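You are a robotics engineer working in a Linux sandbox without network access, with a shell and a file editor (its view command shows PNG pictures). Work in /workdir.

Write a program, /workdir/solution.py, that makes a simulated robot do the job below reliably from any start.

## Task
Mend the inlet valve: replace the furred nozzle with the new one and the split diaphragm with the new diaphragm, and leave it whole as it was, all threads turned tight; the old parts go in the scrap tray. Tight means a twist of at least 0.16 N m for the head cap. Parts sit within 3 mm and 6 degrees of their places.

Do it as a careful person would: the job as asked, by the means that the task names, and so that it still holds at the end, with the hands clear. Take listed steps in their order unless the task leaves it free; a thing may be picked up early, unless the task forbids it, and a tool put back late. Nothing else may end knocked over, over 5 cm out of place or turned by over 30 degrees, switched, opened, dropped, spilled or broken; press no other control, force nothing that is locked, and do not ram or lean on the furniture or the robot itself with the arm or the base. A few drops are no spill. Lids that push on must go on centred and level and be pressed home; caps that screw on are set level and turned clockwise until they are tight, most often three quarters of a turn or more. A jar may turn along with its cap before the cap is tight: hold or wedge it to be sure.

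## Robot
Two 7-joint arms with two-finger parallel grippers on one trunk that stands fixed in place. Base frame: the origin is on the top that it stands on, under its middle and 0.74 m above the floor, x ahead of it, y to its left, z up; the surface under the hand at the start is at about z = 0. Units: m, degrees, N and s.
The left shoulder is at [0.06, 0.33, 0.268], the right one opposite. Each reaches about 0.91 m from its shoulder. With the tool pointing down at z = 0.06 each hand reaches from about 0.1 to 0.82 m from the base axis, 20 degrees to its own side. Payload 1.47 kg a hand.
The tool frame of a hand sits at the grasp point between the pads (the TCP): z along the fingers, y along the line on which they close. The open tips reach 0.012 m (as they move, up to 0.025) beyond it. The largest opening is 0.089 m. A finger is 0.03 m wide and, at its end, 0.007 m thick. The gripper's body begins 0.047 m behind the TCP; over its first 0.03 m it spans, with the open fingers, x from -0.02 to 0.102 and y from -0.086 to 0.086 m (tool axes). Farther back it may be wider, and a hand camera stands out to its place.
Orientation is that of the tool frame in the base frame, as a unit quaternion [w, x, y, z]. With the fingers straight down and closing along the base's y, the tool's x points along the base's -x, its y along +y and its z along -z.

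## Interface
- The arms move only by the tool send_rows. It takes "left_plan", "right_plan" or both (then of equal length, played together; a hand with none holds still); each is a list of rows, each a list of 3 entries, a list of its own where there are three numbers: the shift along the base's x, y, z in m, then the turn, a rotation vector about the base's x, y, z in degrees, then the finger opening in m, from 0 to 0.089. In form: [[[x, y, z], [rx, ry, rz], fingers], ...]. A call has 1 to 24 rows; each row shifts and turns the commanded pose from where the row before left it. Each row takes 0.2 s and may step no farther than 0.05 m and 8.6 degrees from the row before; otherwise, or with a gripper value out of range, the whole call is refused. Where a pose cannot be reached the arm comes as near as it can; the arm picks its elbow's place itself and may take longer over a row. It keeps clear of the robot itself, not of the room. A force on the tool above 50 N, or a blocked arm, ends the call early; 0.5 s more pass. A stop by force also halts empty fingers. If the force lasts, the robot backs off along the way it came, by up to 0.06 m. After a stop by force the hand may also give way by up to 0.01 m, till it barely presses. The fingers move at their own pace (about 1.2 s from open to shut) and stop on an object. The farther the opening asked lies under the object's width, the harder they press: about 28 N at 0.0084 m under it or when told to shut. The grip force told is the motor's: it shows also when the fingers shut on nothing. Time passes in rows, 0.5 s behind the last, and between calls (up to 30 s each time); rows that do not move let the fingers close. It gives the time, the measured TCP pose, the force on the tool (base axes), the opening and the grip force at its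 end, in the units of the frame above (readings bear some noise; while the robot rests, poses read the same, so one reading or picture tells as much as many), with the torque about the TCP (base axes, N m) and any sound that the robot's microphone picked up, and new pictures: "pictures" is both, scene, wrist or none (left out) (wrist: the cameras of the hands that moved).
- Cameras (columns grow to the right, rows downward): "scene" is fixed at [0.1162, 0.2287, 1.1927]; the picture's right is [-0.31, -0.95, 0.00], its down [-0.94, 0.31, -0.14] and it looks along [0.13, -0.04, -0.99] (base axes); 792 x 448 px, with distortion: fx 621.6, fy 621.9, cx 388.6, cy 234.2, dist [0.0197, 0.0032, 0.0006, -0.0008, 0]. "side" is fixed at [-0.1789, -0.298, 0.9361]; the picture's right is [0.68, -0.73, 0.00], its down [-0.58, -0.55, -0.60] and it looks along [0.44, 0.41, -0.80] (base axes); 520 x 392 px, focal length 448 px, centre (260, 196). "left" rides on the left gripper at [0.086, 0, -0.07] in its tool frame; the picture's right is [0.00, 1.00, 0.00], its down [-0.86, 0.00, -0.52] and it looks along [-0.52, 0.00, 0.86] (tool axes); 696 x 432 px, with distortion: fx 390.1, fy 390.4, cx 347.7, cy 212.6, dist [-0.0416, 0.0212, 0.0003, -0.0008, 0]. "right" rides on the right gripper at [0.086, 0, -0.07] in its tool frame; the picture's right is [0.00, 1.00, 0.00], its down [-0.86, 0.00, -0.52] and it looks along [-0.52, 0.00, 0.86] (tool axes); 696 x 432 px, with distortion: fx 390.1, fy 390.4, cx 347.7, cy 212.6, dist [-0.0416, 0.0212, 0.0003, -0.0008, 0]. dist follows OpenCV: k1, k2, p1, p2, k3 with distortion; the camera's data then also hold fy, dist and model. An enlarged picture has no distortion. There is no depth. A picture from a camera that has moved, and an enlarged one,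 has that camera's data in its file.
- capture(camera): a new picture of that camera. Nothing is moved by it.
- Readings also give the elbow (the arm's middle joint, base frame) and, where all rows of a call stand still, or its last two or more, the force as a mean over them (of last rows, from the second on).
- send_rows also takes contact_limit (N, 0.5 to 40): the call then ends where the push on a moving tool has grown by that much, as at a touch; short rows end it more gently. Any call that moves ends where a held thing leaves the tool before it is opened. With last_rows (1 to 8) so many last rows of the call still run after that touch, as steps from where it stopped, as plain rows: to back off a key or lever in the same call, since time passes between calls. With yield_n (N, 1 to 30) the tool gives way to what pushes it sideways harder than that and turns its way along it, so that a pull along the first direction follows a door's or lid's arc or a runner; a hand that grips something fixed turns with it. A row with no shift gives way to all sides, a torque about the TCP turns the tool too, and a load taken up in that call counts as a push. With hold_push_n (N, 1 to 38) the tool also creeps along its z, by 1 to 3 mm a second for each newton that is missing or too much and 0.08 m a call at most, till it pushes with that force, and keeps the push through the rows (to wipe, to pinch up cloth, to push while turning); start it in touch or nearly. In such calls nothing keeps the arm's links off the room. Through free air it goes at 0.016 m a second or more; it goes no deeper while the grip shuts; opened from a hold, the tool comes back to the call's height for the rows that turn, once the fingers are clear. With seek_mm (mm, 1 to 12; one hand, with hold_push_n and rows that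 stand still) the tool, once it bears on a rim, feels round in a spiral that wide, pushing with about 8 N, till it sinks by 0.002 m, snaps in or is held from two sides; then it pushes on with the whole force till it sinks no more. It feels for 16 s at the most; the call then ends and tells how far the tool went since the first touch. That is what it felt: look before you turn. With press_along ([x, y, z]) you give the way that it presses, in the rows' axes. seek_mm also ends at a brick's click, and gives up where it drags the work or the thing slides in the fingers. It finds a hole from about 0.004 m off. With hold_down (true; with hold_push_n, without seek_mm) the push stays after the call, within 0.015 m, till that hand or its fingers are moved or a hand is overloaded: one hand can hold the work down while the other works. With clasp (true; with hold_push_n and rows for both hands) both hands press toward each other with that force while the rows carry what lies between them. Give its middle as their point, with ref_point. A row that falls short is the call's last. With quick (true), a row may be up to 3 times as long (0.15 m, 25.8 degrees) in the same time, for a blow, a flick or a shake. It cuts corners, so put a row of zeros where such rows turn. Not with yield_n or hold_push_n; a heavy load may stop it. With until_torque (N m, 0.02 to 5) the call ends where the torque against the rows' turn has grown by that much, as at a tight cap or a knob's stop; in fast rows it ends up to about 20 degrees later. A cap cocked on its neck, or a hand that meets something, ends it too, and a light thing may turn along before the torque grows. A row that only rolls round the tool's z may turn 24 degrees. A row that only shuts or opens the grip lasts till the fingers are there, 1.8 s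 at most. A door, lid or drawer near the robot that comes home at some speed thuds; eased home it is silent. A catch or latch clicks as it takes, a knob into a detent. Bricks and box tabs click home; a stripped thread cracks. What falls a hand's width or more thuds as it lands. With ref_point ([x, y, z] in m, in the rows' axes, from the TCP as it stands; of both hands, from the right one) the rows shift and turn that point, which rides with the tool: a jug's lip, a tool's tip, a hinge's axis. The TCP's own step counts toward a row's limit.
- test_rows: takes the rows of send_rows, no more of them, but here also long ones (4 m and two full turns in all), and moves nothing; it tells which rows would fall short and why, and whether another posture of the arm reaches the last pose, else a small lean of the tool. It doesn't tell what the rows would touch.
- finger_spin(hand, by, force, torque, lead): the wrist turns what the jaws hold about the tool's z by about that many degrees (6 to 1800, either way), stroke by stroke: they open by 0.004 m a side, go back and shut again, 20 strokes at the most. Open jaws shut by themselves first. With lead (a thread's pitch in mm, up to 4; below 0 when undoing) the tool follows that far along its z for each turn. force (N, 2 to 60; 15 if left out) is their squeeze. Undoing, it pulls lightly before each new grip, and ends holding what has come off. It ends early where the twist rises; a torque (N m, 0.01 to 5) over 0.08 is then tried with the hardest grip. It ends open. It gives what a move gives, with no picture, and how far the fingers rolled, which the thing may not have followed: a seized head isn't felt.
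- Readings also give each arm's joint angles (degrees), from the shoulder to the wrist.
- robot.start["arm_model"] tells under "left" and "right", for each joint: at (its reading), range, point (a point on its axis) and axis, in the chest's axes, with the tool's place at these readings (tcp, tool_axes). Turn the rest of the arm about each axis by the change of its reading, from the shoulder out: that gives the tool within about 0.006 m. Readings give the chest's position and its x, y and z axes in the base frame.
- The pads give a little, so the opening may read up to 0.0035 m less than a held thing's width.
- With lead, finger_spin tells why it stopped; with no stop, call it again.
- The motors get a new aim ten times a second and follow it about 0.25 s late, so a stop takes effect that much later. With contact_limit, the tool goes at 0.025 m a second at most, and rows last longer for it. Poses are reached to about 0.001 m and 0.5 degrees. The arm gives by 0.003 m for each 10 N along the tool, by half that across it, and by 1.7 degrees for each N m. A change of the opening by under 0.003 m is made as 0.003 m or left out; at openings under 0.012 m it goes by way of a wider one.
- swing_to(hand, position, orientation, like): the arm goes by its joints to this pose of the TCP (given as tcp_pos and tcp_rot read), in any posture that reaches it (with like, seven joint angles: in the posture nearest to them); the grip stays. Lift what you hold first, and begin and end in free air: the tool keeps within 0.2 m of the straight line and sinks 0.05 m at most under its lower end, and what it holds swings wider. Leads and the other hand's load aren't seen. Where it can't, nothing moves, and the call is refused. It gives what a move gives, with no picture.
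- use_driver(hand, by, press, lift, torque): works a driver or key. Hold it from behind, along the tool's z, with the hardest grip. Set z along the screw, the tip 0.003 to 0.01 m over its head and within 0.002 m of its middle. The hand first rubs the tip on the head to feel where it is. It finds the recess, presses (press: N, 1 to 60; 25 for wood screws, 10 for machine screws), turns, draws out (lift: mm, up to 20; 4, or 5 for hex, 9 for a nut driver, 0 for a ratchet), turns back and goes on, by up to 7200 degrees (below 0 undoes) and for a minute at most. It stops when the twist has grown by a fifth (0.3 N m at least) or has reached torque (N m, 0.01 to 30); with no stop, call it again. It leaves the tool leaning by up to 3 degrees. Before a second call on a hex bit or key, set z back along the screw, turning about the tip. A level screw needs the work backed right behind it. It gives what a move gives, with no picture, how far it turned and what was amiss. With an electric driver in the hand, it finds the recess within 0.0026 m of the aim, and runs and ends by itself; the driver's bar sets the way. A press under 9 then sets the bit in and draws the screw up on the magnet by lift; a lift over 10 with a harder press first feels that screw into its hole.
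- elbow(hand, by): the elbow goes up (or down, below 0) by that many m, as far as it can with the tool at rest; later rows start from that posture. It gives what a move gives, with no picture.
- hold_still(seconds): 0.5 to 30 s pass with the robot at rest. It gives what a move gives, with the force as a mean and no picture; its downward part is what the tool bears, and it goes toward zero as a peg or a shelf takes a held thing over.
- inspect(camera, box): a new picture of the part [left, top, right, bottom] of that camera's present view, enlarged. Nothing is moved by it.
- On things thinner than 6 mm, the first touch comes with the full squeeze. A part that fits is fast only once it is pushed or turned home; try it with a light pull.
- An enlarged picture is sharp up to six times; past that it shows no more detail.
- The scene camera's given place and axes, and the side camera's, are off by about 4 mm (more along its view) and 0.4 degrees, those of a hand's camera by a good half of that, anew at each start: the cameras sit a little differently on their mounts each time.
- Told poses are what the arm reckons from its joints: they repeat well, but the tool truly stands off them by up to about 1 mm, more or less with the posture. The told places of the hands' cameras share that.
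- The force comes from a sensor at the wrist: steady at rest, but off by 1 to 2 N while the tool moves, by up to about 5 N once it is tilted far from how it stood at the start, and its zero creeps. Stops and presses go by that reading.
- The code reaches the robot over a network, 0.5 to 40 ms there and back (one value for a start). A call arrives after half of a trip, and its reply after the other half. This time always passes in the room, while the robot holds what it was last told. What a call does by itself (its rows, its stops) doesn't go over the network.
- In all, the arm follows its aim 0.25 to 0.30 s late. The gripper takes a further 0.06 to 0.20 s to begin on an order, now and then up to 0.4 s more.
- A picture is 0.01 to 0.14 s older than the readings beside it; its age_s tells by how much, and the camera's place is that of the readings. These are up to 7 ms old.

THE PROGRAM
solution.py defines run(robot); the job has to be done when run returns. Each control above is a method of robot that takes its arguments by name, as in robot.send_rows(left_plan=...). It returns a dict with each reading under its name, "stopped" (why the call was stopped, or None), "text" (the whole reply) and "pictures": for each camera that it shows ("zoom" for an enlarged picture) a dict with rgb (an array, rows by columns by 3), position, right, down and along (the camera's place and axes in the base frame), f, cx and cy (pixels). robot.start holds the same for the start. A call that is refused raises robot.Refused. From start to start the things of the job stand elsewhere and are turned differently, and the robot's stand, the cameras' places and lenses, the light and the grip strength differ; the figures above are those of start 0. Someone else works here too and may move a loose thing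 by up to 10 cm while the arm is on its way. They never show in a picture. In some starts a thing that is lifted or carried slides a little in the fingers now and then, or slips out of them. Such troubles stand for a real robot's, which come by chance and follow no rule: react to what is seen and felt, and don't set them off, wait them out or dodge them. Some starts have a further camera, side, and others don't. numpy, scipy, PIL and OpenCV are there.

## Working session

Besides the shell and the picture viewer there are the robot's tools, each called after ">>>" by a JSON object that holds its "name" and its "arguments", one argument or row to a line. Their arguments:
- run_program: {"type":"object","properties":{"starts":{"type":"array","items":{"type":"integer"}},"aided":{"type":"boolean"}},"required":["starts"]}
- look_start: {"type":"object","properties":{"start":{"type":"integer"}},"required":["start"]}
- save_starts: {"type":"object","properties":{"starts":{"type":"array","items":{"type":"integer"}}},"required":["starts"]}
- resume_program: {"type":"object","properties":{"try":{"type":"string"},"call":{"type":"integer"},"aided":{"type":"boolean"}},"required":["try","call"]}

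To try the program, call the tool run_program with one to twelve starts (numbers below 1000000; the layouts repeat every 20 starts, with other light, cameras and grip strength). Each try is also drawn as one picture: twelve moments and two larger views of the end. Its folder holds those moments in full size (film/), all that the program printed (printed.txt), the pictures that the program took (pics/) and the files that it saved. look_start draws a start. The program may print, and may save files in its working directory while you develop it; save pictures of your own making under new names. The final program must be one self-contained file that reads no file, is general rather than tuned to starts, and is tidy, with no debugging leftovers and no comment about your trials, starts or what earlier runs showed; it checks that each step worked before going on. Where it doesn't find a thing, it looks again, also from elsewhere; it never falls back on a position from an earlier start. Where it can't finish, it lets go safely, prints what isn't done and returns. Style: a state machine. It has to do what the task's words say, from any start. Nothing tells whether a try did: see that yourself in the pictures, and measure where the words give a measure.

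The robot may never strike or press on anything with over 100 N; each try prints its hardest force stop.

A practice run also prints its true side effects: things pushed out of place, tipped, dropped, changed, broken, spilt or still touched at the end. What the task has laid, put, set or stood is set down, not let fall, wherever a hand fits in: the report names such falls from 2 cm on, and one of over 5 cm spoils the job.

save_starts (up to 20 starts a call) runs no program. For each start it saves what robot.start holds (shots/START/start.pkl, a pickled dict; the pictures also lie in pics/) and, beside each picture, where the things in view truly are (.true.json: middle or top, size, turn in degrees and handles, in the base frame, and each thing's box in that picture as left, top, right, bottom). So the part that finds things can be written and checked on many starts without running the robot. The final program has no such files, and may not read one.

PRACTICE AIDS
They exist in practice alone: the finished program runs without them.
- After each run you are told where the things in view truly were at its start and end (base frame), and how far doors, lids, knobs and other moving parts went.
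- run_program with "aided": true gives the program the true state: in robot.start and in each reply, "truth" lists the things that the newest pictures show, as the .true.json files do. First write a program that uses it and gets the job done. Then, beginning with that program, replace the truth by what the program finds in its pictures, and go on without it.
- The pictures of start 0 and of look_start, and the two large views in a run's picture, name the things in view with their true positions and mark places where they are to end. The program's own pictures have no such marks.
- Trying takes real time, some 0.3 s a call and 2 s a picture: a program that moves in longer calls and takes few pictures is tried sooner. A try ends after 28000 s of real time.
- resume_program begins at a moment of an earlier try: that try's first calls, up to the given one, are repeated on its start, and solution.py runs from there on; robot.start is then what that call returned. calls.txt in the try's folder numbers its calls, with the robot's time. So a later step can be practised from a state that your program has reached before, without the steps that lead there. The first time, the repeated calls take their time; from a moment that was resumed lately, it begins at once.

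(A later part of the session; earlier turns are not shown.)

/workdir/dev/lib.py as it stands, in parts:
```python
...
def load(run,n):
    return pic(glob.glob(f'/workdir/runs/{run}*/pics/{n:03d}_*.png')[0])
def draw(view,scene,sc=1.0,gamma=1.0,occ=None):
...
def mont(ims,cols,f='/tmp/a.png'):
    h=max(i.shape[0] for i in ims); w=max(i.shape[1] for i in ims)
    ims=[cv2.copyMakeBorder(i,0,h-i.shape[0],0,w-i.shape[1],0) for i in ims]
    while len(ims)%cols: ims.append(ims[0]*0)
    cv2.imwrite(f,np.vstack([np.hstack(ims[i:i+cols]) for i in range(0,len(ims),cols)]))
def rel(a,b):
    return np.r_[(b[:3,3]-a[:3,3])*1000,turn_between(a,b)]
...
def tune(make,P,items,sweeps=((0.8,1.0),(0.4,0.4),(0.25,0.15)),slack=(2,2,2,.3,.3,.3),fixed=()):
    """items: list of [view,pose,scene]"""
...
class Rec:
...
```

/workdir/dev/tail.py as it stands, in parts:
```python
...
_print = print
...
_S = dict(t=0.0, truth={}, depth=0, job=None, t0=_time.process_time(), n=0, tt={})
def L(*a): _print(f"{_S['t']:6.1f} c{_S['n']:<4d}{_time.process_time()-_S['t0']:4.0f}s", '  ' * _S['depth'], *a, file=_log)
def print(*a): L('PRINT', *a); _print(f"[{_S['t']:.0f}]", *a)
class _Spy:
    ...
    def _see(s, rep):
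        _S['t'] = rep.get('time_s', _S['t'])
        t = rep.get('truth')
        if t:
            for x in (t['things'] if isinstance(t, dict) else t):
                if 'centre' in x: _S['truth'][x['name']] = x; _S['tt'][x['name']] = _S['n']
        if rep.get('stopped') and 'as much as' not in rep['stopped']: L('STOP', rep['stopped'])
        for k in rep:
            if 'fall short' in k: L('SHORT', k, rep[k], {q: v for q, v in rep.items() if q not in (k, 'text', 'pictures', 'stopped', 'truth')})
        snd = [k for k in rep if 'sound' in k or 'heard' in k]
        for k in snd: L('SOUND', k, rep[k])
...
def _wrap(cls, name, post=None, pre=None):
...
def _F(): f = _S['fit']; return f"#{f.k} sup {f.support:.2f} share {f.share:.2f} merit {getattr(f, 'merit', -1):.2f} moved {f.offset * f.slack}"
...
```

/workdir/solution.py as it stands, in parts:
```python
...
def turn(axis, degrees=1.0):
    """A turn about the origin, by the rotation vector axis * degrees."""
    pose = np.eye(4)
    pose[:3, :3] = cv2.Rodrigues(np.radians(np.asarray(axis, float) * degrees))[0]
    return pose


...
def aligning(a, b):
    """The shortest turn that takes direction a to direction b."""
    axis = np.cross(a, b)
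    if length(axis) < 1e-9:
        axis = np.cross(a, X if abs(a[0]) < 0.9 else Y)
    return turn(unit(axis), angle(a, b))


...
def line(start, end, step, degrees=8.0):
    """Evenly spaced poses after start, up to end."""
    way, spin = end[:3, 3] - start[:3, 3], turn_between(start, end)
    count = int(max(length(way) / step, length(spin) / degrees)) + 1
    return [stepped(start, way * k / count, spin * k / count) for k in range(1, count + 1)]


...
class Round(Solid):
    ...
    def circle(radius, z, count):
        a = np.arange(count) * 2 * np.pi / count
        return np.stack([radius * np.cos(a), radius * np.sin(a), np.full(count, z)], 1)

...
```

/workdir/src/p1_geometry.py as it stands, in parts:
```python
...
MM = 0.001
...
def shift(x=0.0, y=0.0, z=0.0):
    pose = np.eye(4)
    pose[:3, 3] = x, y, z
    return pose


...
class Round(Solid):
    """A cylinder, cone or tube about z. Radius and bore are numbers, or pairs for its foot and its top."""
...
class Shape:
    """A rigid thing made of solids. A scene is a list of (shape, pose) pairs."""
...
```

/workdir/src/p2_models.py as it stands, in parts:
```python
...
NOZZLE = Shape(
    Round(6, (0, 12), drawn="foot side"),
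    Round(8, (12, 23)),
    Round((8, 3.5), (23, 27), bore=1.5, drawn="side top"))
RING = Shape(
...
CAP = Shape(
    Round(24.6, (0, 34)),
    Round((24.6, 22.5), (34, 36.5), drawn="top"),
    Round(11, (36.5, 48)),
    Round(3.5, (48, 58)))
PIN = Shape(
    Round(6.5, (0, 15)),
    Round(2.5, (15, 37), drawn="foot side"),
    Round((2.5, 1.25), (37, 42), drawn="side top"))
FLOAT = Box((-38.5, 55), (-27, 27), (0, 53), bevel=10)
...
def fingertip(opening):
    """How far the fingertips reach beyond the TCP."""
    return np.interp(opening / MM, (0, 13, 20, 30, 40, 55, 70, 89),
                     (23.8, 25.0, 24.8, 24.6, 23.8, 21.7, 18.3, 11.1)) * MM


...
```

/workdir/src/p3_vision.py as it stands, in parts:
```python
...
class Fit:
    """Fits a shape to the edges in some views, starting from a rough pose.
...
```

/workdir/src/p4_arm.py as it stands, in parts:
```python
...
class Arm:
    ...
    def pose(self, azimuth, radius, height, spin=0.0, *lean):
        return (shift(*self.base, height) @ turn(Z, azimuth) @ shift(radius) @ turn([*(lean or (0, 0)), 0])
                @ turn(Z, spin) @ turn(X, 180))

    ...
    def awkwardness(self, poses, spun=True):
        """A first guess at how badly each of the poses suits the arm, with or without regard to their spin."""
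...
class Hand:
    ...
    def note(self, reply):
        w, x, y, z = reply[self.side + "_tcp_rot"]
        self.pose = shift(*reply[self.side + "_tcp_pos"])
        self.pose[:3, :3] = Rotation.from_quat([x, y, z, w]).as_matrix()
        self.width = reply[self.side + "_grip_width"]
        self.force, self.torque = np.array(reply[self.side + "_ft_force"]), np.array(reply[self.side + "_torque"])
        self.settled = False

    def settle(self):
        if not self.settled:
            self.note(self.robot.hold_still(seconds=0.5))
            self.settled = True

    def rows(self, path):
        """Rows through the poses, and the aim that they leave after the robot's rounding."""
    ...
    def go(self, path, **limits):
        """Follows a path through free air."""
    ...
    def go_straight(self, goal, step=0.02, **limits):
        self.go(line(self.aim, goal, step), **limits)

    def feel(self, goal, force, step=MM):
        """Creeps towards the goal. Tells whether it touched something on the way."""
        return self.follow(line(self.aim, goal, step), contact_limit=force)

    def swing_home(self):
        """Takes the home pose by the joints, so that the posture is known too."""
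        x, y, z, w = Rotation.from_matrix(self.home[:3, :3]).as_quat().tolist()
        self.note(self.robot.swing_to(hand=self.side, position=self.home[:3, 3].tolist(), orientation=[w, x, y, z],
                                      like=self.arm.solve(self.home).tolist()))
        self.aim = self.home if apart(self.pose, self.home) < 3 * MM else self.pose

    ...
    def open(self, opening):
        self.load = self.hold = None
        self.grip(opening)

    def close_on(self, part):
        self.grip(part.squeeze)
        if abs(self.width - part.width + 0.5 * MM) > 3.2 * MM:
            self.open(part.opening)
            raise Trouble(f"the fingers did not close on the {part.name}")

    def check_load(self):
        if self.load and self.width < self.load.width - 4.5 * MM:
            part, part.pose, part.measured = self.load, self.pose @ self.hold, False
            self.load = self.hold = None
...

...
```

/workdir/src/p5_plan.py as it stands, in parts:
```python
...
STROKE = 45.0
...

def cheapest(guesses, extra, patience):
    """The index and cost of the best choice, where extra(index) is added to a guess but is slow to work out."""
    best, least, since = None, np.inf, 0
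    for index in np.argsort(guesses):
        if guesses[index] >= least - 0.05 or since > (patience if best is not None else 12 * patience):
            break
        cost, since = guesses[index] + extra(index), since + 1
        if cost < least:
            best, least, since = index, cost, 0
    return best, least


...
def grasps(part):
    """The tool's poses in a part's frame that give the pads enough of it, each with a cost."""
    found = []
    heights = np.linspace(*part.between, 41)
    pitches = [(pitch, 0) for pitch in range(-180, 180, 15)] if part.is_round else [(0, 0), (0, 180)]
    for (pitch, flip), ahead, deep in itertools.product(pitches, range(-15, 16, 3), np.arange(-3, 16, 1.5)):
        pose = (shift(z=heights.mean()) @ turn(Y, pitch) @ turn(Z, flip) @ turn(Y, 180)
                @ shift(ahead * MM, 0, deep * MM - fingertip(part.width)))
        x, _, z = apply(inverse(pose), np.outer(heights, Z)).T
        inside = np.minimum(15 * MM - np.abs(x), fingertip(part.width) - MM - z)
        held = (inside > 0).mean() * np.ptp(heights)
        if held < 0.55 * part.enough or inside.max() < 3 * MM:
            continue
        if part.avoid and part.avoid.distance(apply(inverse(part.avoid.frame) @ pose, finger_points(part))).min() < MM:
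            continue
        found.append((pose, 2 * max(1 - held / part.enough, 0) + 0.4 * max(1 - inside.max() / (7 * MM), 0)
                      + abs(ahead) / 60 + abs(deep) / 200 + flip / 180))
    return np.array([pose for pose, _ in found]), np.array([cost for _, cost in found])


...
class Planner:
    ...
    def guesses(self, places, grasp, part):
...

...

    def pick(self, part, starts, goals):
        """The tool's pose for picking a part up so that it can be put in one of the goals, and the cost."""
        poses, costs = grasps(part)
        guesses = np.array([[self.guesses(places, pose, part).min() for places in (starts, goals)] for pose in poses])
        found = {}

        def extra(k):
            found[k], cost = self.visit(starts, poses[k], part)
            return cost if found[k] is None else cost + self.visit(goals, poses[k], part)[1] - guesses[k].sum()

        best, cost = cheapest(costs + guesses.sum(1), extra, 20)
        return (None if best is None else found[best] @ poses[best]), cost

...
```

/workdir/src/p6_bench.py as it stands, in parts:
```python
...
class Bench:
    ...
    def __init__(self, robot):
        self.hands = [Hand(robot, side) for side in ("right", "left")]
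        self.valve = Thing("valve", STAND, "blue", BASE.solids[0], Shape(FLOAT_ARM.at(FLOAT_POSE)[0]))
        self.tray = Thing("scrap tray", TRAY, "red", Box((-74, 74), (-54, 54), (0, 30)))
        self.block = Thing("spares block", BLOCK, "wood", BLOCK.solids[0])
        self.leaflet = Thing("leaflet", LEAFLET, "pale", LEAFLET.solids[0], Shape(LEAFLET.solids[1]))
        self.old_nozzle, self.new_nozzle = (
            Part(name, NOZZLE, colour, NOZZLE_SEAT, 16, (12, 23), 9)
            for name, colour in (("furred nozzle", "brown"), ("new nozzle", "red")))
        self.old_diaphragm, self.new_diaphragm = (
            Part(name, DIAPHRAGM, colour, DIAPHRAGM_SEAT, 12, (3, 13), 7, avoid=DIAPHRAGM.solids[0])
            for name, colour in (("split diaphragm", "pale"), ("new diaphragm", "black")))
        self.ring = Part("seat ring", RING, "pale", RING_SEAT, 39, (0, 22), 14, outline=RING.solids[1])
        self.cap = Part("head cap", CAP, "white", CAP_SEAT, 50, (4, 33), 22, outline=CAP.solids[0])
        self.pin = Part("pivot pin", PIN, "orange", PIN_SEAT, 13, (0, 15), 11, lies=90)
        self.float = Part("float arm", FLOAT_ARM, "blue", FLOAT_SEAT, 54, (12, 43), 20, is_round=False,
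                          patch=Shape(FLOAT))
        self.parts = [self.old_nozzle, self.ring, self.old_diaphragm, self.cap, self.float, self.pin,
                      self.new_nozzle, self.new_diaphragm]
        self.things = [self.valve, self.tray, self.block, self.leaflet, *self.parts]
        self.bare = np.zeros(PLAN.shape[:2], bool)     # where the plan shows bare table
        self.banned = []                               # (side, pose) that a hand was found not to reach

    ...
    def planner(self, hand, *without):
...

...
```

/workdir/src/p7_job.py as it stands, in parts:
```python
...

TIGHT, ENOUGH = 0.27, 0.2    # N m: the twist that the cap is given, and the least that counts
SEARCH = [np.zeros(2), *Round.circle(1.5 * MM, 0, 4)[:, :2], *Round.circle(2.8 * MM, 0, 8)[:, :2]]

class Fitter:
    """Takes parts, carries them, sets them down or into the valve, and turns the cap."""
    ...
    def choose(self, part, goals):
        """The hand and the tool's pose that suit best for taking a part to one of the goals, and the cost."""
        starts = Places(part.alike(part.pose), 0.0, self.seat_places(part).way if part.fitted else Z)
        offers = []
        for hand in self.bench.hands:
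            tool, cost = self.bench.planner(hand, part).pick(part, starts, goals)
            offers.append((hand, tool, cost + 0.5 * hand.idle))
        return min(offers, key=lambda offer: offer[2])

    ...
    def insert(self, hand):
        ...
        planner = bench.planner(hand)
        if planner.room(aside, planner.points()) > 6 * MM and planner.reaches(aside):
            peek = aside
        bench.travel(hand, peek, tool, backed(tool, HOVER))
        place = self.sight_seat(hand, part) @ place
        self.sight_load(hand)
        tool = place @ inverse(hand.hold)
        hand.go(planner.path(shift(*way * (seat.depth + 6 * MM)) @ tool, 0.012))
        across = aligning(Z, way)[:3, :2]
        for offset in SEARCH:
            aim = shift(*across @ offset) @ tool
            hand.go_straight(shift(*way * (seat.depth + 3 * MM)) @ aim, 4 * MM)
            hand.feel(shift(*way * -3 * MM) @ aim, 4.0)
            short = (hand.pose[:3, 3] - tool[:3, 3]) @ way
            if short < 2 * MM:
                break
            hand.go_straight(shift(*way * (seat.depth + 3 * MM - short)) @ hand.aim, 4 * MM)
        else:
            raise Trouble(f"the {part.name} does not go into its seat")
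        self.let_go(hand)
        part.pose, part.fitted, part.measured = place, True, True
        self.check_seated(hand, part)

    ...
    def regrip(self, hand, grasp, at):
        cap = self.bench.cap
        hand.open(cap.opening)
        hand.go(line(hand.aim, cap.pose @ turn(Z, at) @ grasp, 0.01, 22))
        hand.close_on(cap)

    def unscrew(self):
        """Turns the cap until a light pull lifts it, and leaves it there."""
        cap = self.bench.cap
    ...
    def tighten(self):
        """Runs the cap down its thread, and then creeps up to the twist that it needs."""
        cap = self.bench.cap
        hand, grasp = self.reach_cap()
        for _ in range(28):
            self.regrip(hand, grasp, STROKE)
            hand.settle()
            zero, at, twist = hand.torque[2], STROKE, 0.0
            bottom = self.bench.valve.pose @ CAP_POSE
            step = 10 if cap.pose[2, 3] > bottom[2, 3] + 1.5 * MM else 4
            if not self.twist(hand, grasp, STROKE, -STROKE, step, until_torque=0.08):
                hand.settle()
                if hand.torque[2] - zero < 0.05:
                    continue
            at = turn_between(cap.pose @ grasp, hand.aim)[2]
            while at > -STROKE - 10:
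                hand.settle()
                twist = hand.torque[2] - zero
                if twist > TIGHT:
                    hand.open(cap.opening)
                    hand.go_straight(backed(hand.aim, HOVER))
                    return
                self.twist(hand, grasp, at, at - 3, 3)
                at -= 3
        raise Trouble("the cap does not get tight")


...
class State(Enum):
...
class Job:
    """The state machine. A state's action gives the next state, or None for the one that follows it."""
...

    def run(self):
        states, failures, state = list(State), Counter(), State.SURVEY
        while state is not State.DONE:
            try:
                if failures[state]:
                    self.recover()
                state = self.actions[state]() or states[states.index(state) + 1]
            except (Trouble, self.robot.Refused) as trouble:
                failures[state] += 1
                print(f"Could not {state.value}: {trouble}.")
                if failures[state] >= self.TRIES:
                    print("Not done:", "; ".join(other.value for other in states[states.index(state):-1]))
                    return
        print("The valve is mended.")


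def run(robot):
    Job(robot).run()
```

View /tmp/a.png

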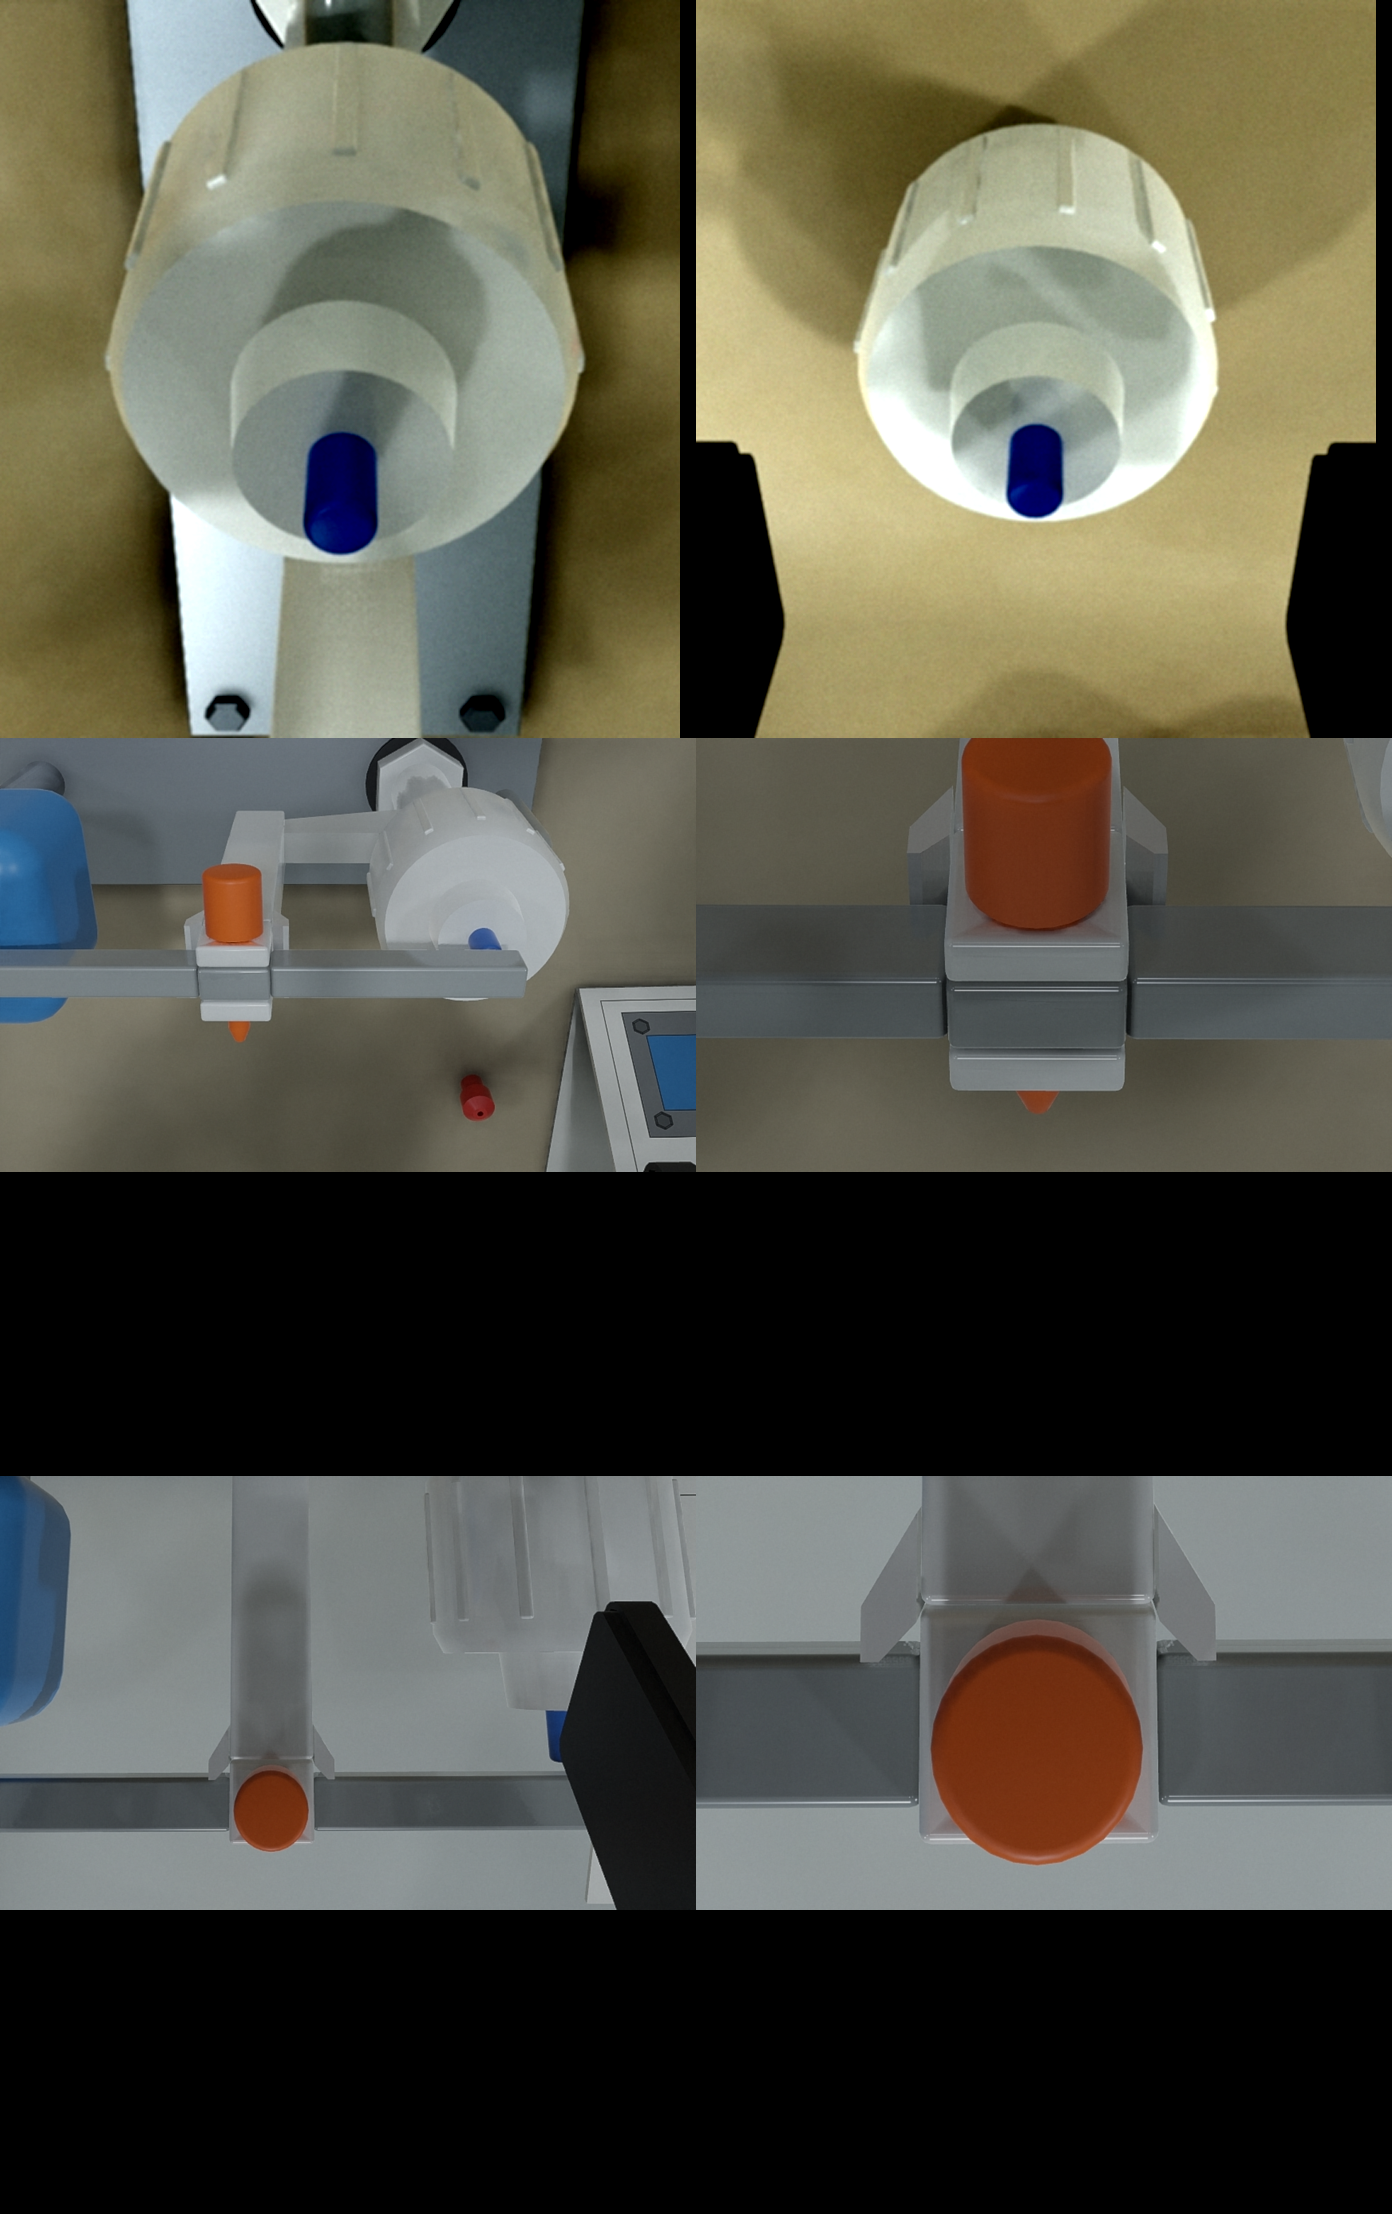

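```bash
cd /workdir; cat > dev/t18.py <<'E'
exec(open('/workdir/dev/lib.py').read())
items=[]
for run,ks in (('015_start4',((48,112.4),(49,122),(51,0),(81,0),(84,122),(86,122))),('015_start15',((73,0),(77,0),(78,0),(81,122),(83,122)))):
    R=Rec(run)
    for k,z in ks:
        r=R[k]; c=r['truth']['head cap']['centre']
        items.append([r['views'][0],shift(c[0],c[1],z*MM),[]])
def make(r,h1,r2,h2,rb,hb,rp,hp):
    return Shape(Round(r,(0,h1),drawn='foot'),Round((r,r2),(h1,h2),drawn='top'),Round(rb,(h2,hb)),Round(rp,(hb,hp),drawn='foot side'),Round((rp,rp-.8),(hp-.8,hp),drawn='top'))
p0=[it[1].copy() for it in items]
P=dict(r=24.6,h1=32,r2=22.5,h2=36.5,rb=11,hb=48,rp=3.5,hp=58)
P=tune(make,P,items,sweeps=((1.0,1.0),(0.6,0.5)),slack=None)
P=tune(make,P,items,sweeps=((0.5,0.4),(0.3,0.25),(0.25,0.15)),slack=(1.5,1.5,0,0,0,0))
ims=[]
for it,p in zip(items,p0):
    f=Fit(make(**P),shift(0.002,-0.002)@p,[it[0]],(4,4,0,0,0,0)); print(rel(p,f.pose)[:2],round(f.support,2))
    ims.append(draw(it[0],[(make(**P),f.pose)],0.8,0.8))
mont(ims[:6],3)
E
python3 dev/t18.py
```

```text
{'r': 25.6, 'h1': 32.0, 'r2': 24.5, 'h2': 36.5, 'rb': 11.0, 'hb': 49.0, 'rp': 3.5, 'hp': 59.0} 2110
{'r': 25.1, 'h1': 32.0, 'r2': 24.5, 'h2': 36.5, 'rb': 11.0, 'hb': 49.0, 'rp': 3.5, 'hp': 59.5} 1497
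{'r': 25.5, 'h1': 32.0, 'r2': 24.9, 'h2': 36.1, 'rb': 11.0, 'hb': 49.0, 'rp': 3.5, 'hp': 59.5} 1760
{'r': 25.25, 'h1': 32.0, 'r2': 24.9, 'h2': 36.1, 'rb': 11.0, 'hb': 48.75, 'rp': 3.5, 'hp': 59.5} 1336
{'r': 25.4, 'h1': 32.0, 'r2': 24.9, 'h2': 36.1, 'rb': 11.0, 'hb': 48.9, 'rp': 3.5, 'hp': 59.35} 1165
[0.36 0.23] 0.69
[ 0.4  -0.83] 0.67
[ 0.3  -0.26] 0.76
[-0.2  -0.39] 0.74
[ 0.46 -0.2 ] 0.65
[0.61 0.09] 0.69
[-0.24  0.68] 0.82
[-0.23  0.58] 0.77
[-0.4   0.35] 0.81
[-0.48  0.78] 0.7
[-0.04  0.72] 0.68
```

View /tmp/a.png

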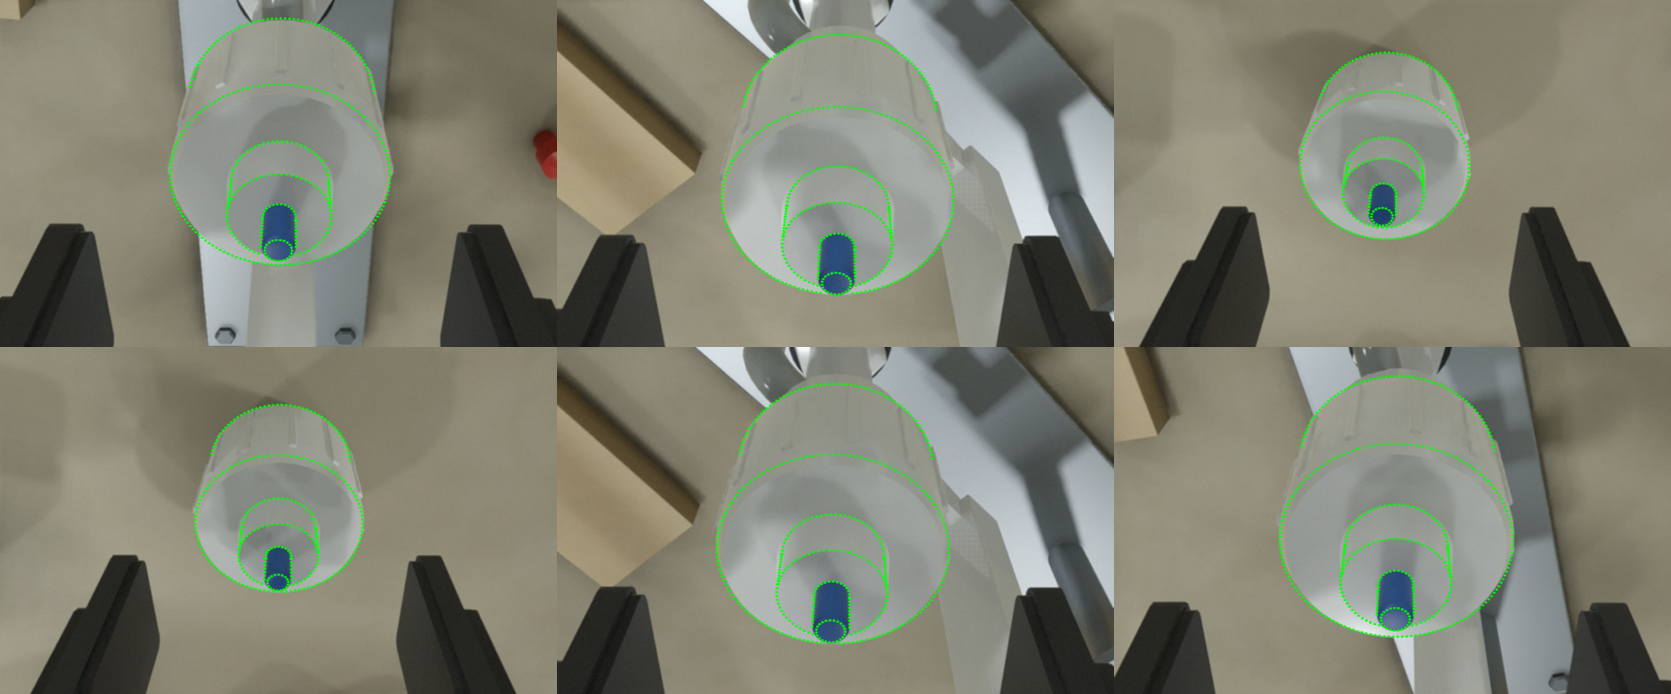

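```bash
cd /workdir; sed -i 's/P=dict(r=24.6.*/P=dict(r=25.4,h1=33,r2=23.5,h2=37.3,rb=11,hb=49,rp=3.5,hp=59.3)/; /sweeps=((1.0,1.0)/d; s/^mont.*//' dev/t18.py; python3 dev/t18.py | tr '\n' ' '; echo
cat > dev/t19.py <<'E'
exec(open('/workdir/dev/lib.py').read())
def get(spec):
    out=[]
    for run,ks in spec:
        R=Rec(run)
        for k in ks:
            r=R[k]; out.append([r['views'][0],r['start'],r['scene']])
    return out
items=get((('015_start4',(59,60,61,63,65,66,68)),('015_start15',(58,60))))
def make(rs,hs,r,h,rt,ht,b):
    return Shape(Round(rs,(0,hs),drawn='foot side'),Round(r,(hs,h)),Round((r,rt),(h,ht),bore=b,drawn='side top'))
P=tune(make,dict(rs=6,hs=12,r=8,h=23,rt=3.5,ht=27,b=1.5),items,sweeps=((0.4,0.4),(0.25,0.2),(0.15,0.1)),slack=(1,1,0,0,0,0))
ims=[cv2.resize(draw(it[0],[(make(**P),it[1])],1,0.5)[:,150:550],None,fx=1,fy=1) for it in items[:8:2]+items[-1:]]
ims=ims[:1]+ims[2:]
for it in items: 
    f=Fit(make(**P),it[1],[it[0]],(1,1,4,6,6,0)); print(rel(it[1],f.pose),round(f.support,2))
items=get((('015_start4',(43,44,92,94)),))
R=Rec('015_start15')
for k in range(40,48):
    if abs(R[k]['shape'].size[2]-0.042)<1e-3: items+=get((('015_start15',(k,)),))
def make(r,h,rs,hs,rt,ht):
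    return Shape(Round(r,(0,h)),Round(rs,(h,hs),drawn='foot side'),Round((rs,rt),(hs,ht),drawn='side top'))
P=tune(make,dict(r=6.5,h=15,rs=2.5,hs=37,rt=1.25,ht=42),items,sweeps=((0.5,0.5),(0.25,0.2),(0.15,0.1)),slack=(1,1,0,2,2,2))
ims+=[draw(it[0],[(make(**P),it[1])],1,0.5)[:,150:550] for it in items[:4]]
mont(ims,4)
E
python3 dev/t19.py
```

```text
{'r': 25.4, 'h1': 33.0, 'r2': 23.9, 'h2': 37.3, 'rb': 11.4, 'hb': 48.6, 'rp': 3.5, 'hp': 59.3} 1863 {'r': 25.4, 'h1': 33.0, 'r2': 23.65, 'h2': 37.55, 'rb': 11.15, 'hb': 48.6, 'rp': 3.5, 'hp': 59.3} 1458 {'r': 25.55, 'h1': 33.0, 'r2': 23.65, 'h2': 37.55, 'rb': 11.0, 'hb': 48.45, 'rp': 3.5, 'hp': 59.15} 1427 [ 0.37 -0.09] 0.73 [ 0.23 -1.02] 0.73 [-0.01 -0.12] 0.79 [-0.47 -0.3 ] 0.79 [ 0.28 -0.4 ] 0.72 [ 0.52 -0.2 ] 0.75 [-0.47  0.62] 0.85 [-0.56  0.48] 0.8 [-0.64  0.29] 0.86 [-0.66  0.96] 0.74 [-0.09  0.98] 0.74 
{'rs': 5.6, 'hs': 12.4, 'r': 8.0, 'h': 22.6, 'rt': 3.5, 'ht': 27.0, 'b': 1.5} 1296
{'rs': 5.6, 'hs': 12.4, 'r': 8.0, 'h': 22.6, 'rt': 3.5, 'ht': 27.0, 'b': 1.5} 1207
{'rs': 5.6, 'hs': 12.5, 'r': 8.0, 'h': 22.6, 'rt': 3.5, 'ht': 26.9, 'b': 1.5} 1006
[-0.77  0.43 -0.27  0.31  0.83 -0.  ] 0.74
[-0.13  0.06  0.31  0.51  0.91  0.  ] 0.96
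[-0.26 -0.13 -0.16 -0.2   0.44  0.  ] 0.93
[-0.62 -0.47 -0.48 -0.23  0.6  -0.  ] 0.81
[-0.07 -0.21 -0.17 -0.34  0.05  0.  ] 0.92
[-0.17 -0.19 -0.1  -0.38  0.31 -0.  ] 0.94
[-0.37 -0.41 -0.28 -0.57  0.19  0.  ] 0.75
[-0.07 -0.01  0.2  -0.27  0.33  0.  ] 0.92
[ 0.11  0.18  0.46 -0.23  0.5  -0.  ] 0.85
{'r': 6.0, 'h': 15.0, 'rs': 2.5, 'hs': 38.5, 'rt': 1.25, 'ht': 43.0} 621
{'r': 6.2, 'h': 14.8, 'rs': 2.5, 'hs': 39.1, 'rt': 1.25, 'ht': 43.0} 512
{'r': 6.3, 'h': 14.8, 'rs': 2.5, 'hs': 39.4, 'rt': 1.15, 'ht': 43.0} 433
```

View /tmp/a.png

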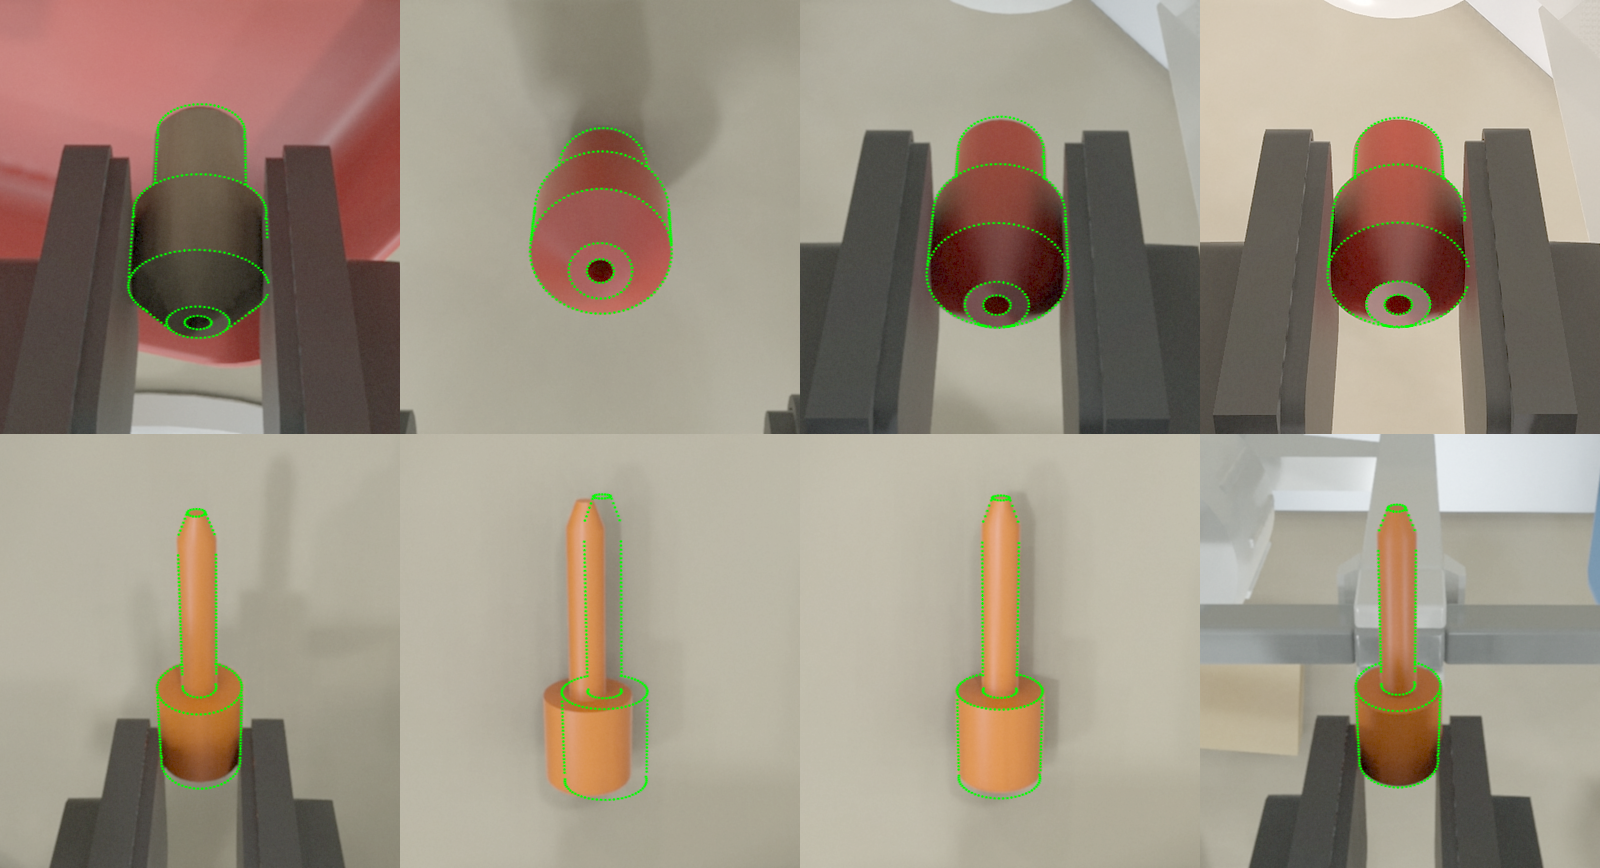

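```bash
cd /workdir; python3 - <<'E'
def sub(p,*pairs):
    p='/workdir/'+p; s=open(p).read()
    for a,b in pairs:
        assert a in s,(p,a)
        s=s.replace(a,b)
    open(p,'w').write(s)
sub('src/p2_models.py',
('''    Round(6, (0, 12), drawn="foot side"),
    Round(8, (12, 23)),
    Round((8, 3.5), (23, 27), bore''','''    Round(5.6, (0, 12.5), drawn="foot side"),
    Round(8, (12.5, 22.6)),
    Round((8, 3.5), (22.6, 27), bore'''),
('''    Round(24.6, (0, 34)),
    Round((24.6, 22.5), (34, 36.5), drawn="top"),
    Round(11, (36.5, 48)),
    Round(3.5, (48, 58)))''','''    Round(25.5, (0, 33), drawn="foot"),
    Round((25.5, 23.6), (33, 37.5), drawn="top"),
    Round(11, (37.5, 48.5)),
    Round(3.5, (48.5, 58.5), drawn="foot side"),
    Round((3.5, 2.7), (58.5, 59.2), drawn="top"))'''),
('''    Round(6.5, (0, 15)),
    Round(2.5, (15, 37), drawn="foot side"),
    Round((2.5, 1.25), (37, 42), drawn''','''    Round(6.4, (0, 14)),
    Round(2.5, (14, 38.5), drawn="foot side"),
    Round((2.5, 1.2), (38.5, 42), drawn'''))
sub('src/p5_plan.py',
('def cheapest(guesses, extra, patience):','def cheapest(guesses, extra, patience, bound=np.inf):'),
('''    best, least, since = None, np.inf, 0''','''    best, least, since = None, bound, 0'''),
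('''since > (patience if best is not None else 12 * patience)''','''since > patience * (1 if np.isfinite(least) else 8)'''),
('    return best, least\n','    return best, (np.inf if best is None else least)\n'),
('''    pitches = [(pitch, 0) for pitch in range(-180, 180, 15)] if part.is_round else [(0, 0), (0, 180)]
    for (pitch, flip), ahead, deep''','''    pitches = range(-180, 180, 15) if part.is_round else (0,)
    for pitch, ahead, deep'''),
('''        pose = (shift(z=heights.mean()) @ turn(Y, pitch) @ turn(Z, flip) @ turn(Y, 180)
                @ shift(ahead * MM, 0, deep * MM - fingertip(part.width)))''','''        pose = shift(z=heights.mean()) @ turn(Y, 180 + pitch) @ shift(ahead * MM, 0, deep * MM - fingertip(part.width))'''),
(" + flip / 180",""),
('''    def pick(self, part, starts, goals):''','''    def pick(self, part, starts, goals, bound):'''),
('''        guesses = np.array([[self.guesses(places, pose, part).min() for places in (starts, goals)] for pose in poses])
''','''        guesses = np.full((len(poses), 2), np.inf)
        guesses[:, 0] = [self.guesses(starts, pose, part).min() for pose in poses]
        for k in np.flatnonzero(costs + guesses[:, 0] < bound):
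            guesses[k, 1] = self.guesses(goals, poses[k], part).min()
'''),
('extra, 20)','extra, 20, bound)'))
sub('src/p7_job.py',
('''        offers = []
        for hand in self.bench.hands:
            tool, cost = self.bench.planner(hand, part).pick(part, starts, goals)
            offers.append((hand, tool, cost + 0.5 * hand.idle))
        return min(offers, key=lambda offer: offer[2])''','''        best = None, None, 12.0
        for hand in sorted(self.bench.hands, key=lambda hand: hand.arm.awkwardness(starts.poses, spun=False).min()):
            tool, cost = self.bench.planner(hand, part).pick(part, starts, goals, best[2] - 0.5 * hand.idle)
            if tool is not None:
                best = hand, tool, cost + 0.5 * hand.idle
        return best'''),
('''        across = aligning(Z, way)[:3, :2]
        for offset in SEARCH:
            aim = shift(*across @ offset) @ tool
            hand.go_straight(shift(*way * (seat.depth + 3 * MM)) @ aim, 4 * MM)
            hand.feel(shift(*way * -3 * MM) @ aim, 4.0)
            short = (hand.pose[:3, 3] - tool[:3, 3]) @ way
            if short < 2 * MM:
                break
            hand.go_straight(shift(*way * (seat.depth + 3 * MM - short)) @ hand.aim, 4 * MM)
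        else:
            raise''','''        hand.feel(shift(*way * -3 * MM) @ tool, 4.0)
        for _ in range(2):
            if (hand.pose[:3, 3] - tool[:3, 3]) @ way > 2 * MM:
                hand.seek(-way)
        if (hand.pose[:3, 3] - tool[:3, 3]) @ way > 2 * MM:
            hand.go_straight(shift(*way * (seat.depth + 8 * MM)) @ hand.aim, 4 * MM)
            raise'''),
('''TIGHT, ENOUGH = 0.27, 0.2    # N m: the twist that the cap is given, and the least that counts
SEARCH = [np.zeros(2), *Round.circle(1.5 * MM, 0, 4)[:, :2], *Round.circle(2.8 * MM, 0, 8)[:, :2]]''','''TIGHT = 0.225    # N m: the twist that the cap is given'''),
('''            self.regrip(hand, grasp, STROKE)
            hand.settle()
            zero, at, twist = hand.torque[2], STROKE, 0.0
''','''            zero = self.regrip(hand, grasp, STROKE)
'''),
('if hand.torque[2] - zero < 0.05','if hand.torque[2] - zero < 0.07'),
('''                twist = hand.torque[2] - zero
                if twist > TIGHT''','''                if hand.torque[2] - zero > TIGHT'''),
('at - 3, 3)\n                at -= 3','at - 2, 3)\n                at -= 2'),
('''        hand.go(line(hand.aim, cap.pose @ turn(Z, at) @ grasp, 0.01, 22))
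        hand.close_on(cap)''','''        hand.go(line(hand.aim, cap.pose @ turn(Z, at) @ grasp, 0.01, 22))
        hand.settle()
        zero = hand.torque[2]
        hand.close_on(cap)
        return zero'''))
sub('src/p6_bench.py',('PIN_SEAT, 13, (0, 15), 11','PIN_SEAT, 13, (0, 14), 11'),('CAP_SEAT, 50,','CAP_SEAT, 51,'),('NOZZLE_SEAT, 16, (12, 23), 9','NOZZLE_SEAT, 16, (12.5, 22.5), 9'))
sub('src/p4_arm.py',('''    def swing_home(self):''','''    def seek(self, direction):
        """Presses in a direction and feels round until the held part sinks into its seat."""
        plan, _ = self.rows([self.aim])
        self.note(self.robot.send_rows(**plan, hold_push_n=8, seek_mm=4, press_along=np.round(direction, 3).tolist()))
        self.aim = self.pose
        self.check_load()

    def swing_home(self):'''))
sub('src/p7_job.py',('''        states, failures, state = list(State), Counter(), State.SURVEY
''','''        states, failures = list(State), Counter()
'''),('def run(self):','def run(self, state=State.SURVEY):'))
s=open('/workdir/dev/tail.py').read()
a=s.index('def run(robot):')
s=s[:a]+'''_wrap(Hand, 'seek', lambda r, h, d: L('seek', h.pose[:3, 3] * 1000, 'F', h.force, _S['text'][-260:].replace('\\n', ' ') if _VERBOSE else ''))
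def _snap(job, st):
    b = job.bench
    d = dict(start=_S['start'], n=_S['n'], V=_S.get('V'), bare=b.bare, state=st.name,
             things=[{k: v for k, v in t.__dict__.items() if k in ('pose', 'fitted', 'measured')} for t in b.things],
             hands=[{k: v for k, v in h.__dict__.items() if k in ('aim', 'opening', 'mount', 'tint')} for h in b.hands])
    if not any(h.load for h in b.hands): _snaps.setdefault(st.name, []).append(d)
_snaps = {}
def run(robot):
    spy, first = _Spy(robot), State.SURVEY
    if _RESUME:
        d = _pk.load(open(f'/workdir/runs/{_RESUME[0]}/snaps.pkl', 'rb'))[_RESUME[1]][_RESUME[2]]
        spy.start = d['start']; _S['V'] = d['V']; _S['n'] = d['n']; first = State[d['state']]
    _S['start'] = {k: v for k, v in spy.start.items() if k != 'pictures'}
    _S['start']['pictures'] = {k: spy.start['pictures'][k] for k in ('left', 'right')}
    job = _S['job'] = Job(spy)
    if _RESUME:
        b = job.bench; b.bare = d['bare']; rep = spy.hold_still(seconds=0.5)
        for t, x in zip(b.things + b.hands, d['things'] + d['hands']): t.__dict__.update(x)
        for h in b.hands: h.note(rep)
    for st, act in list(job.actions.items()):
        def g(st=st, act=act):
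            L('==', st.name); _S['quiet'] = False; _S['state'] = st; _snap(job, st)
            try: return act()
            except Trouble:
                if 'fit' in _S: L('last fit', _F())
                raise
        job.actions[st] = g
    try: job.run(first)
    except Exception: L(_tb.format_exc()); _print(_tb.format_exc()[-600:])
    _pk.dump(_fits, open('fits.pkl', 'wb')); _pk.dump(_snaps, open('snaps.pkl', 'wb'))
_RESUME = None
_VERBOSE = False
'''
s=s.replace("        t = rep.get('truth')","        _S['text'] = rep.get('text', '')\n        t = rep.get('truth')")
open('/workdir/dev/tail.py','w').write(s)
open('/workdir/dev/sub.py','w').write('''def sub(p,*pairs):
    p='/workdir/'+p; s=open(p).read()
    for a,b in pairs:
        assert a in s,(p,a)
        s=s.replace(a,b)
    open(p,'w').write(s)
''')
E
cat > dev/mk.sh <<'E'
#!/bin/bash
cd /workdir; cat src/p[1-9]*.py > solution.py; [ "$1" = final ] || cat dev/tail.py $1 >> solution.py; python3 -c "import ast;ast.parse(open('solution.py').read())"
E
cat > dev/inj1.py <<'E'
_VERBOSE = True
_sl = Fitter.sight_load
def _sl2(f, h):
    _sl(f, h)
    if _S['state'].name.startswith('FIT') and _S.setdefault('done', {}).setdefault(_S['state'], _S['n']) == _S['n']:
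        h.hold = (shift(0, 0.0015, 0.0018) if h.load.name == 'pivot pin' else shift(0.0022, 0.0012, 0) if h.load.name != 'float arm' else shift(0.001, 0.0015, 0)) @ h.hold
Fitter.sight_load = _sl2
E
cat > dev/lg.sh <<'E'
#!/bin/bash
# usage: lg.sh run from-pattern lines
sed -n "/${2:-.}/,\$p" /workdir/runs/$1/log.txt | sed 's/merit -1.00 //; s/  */ /g; s/az,spin,lean/a/; s/ -\?0\.\([] ]\)/ 0\1/g' | cut -c1-${4:-190} | head -${3:-50}
E
chmod +x dev/lg.sh; dev/mk.sh dev/inj1.py
```

```text
(no output)
```

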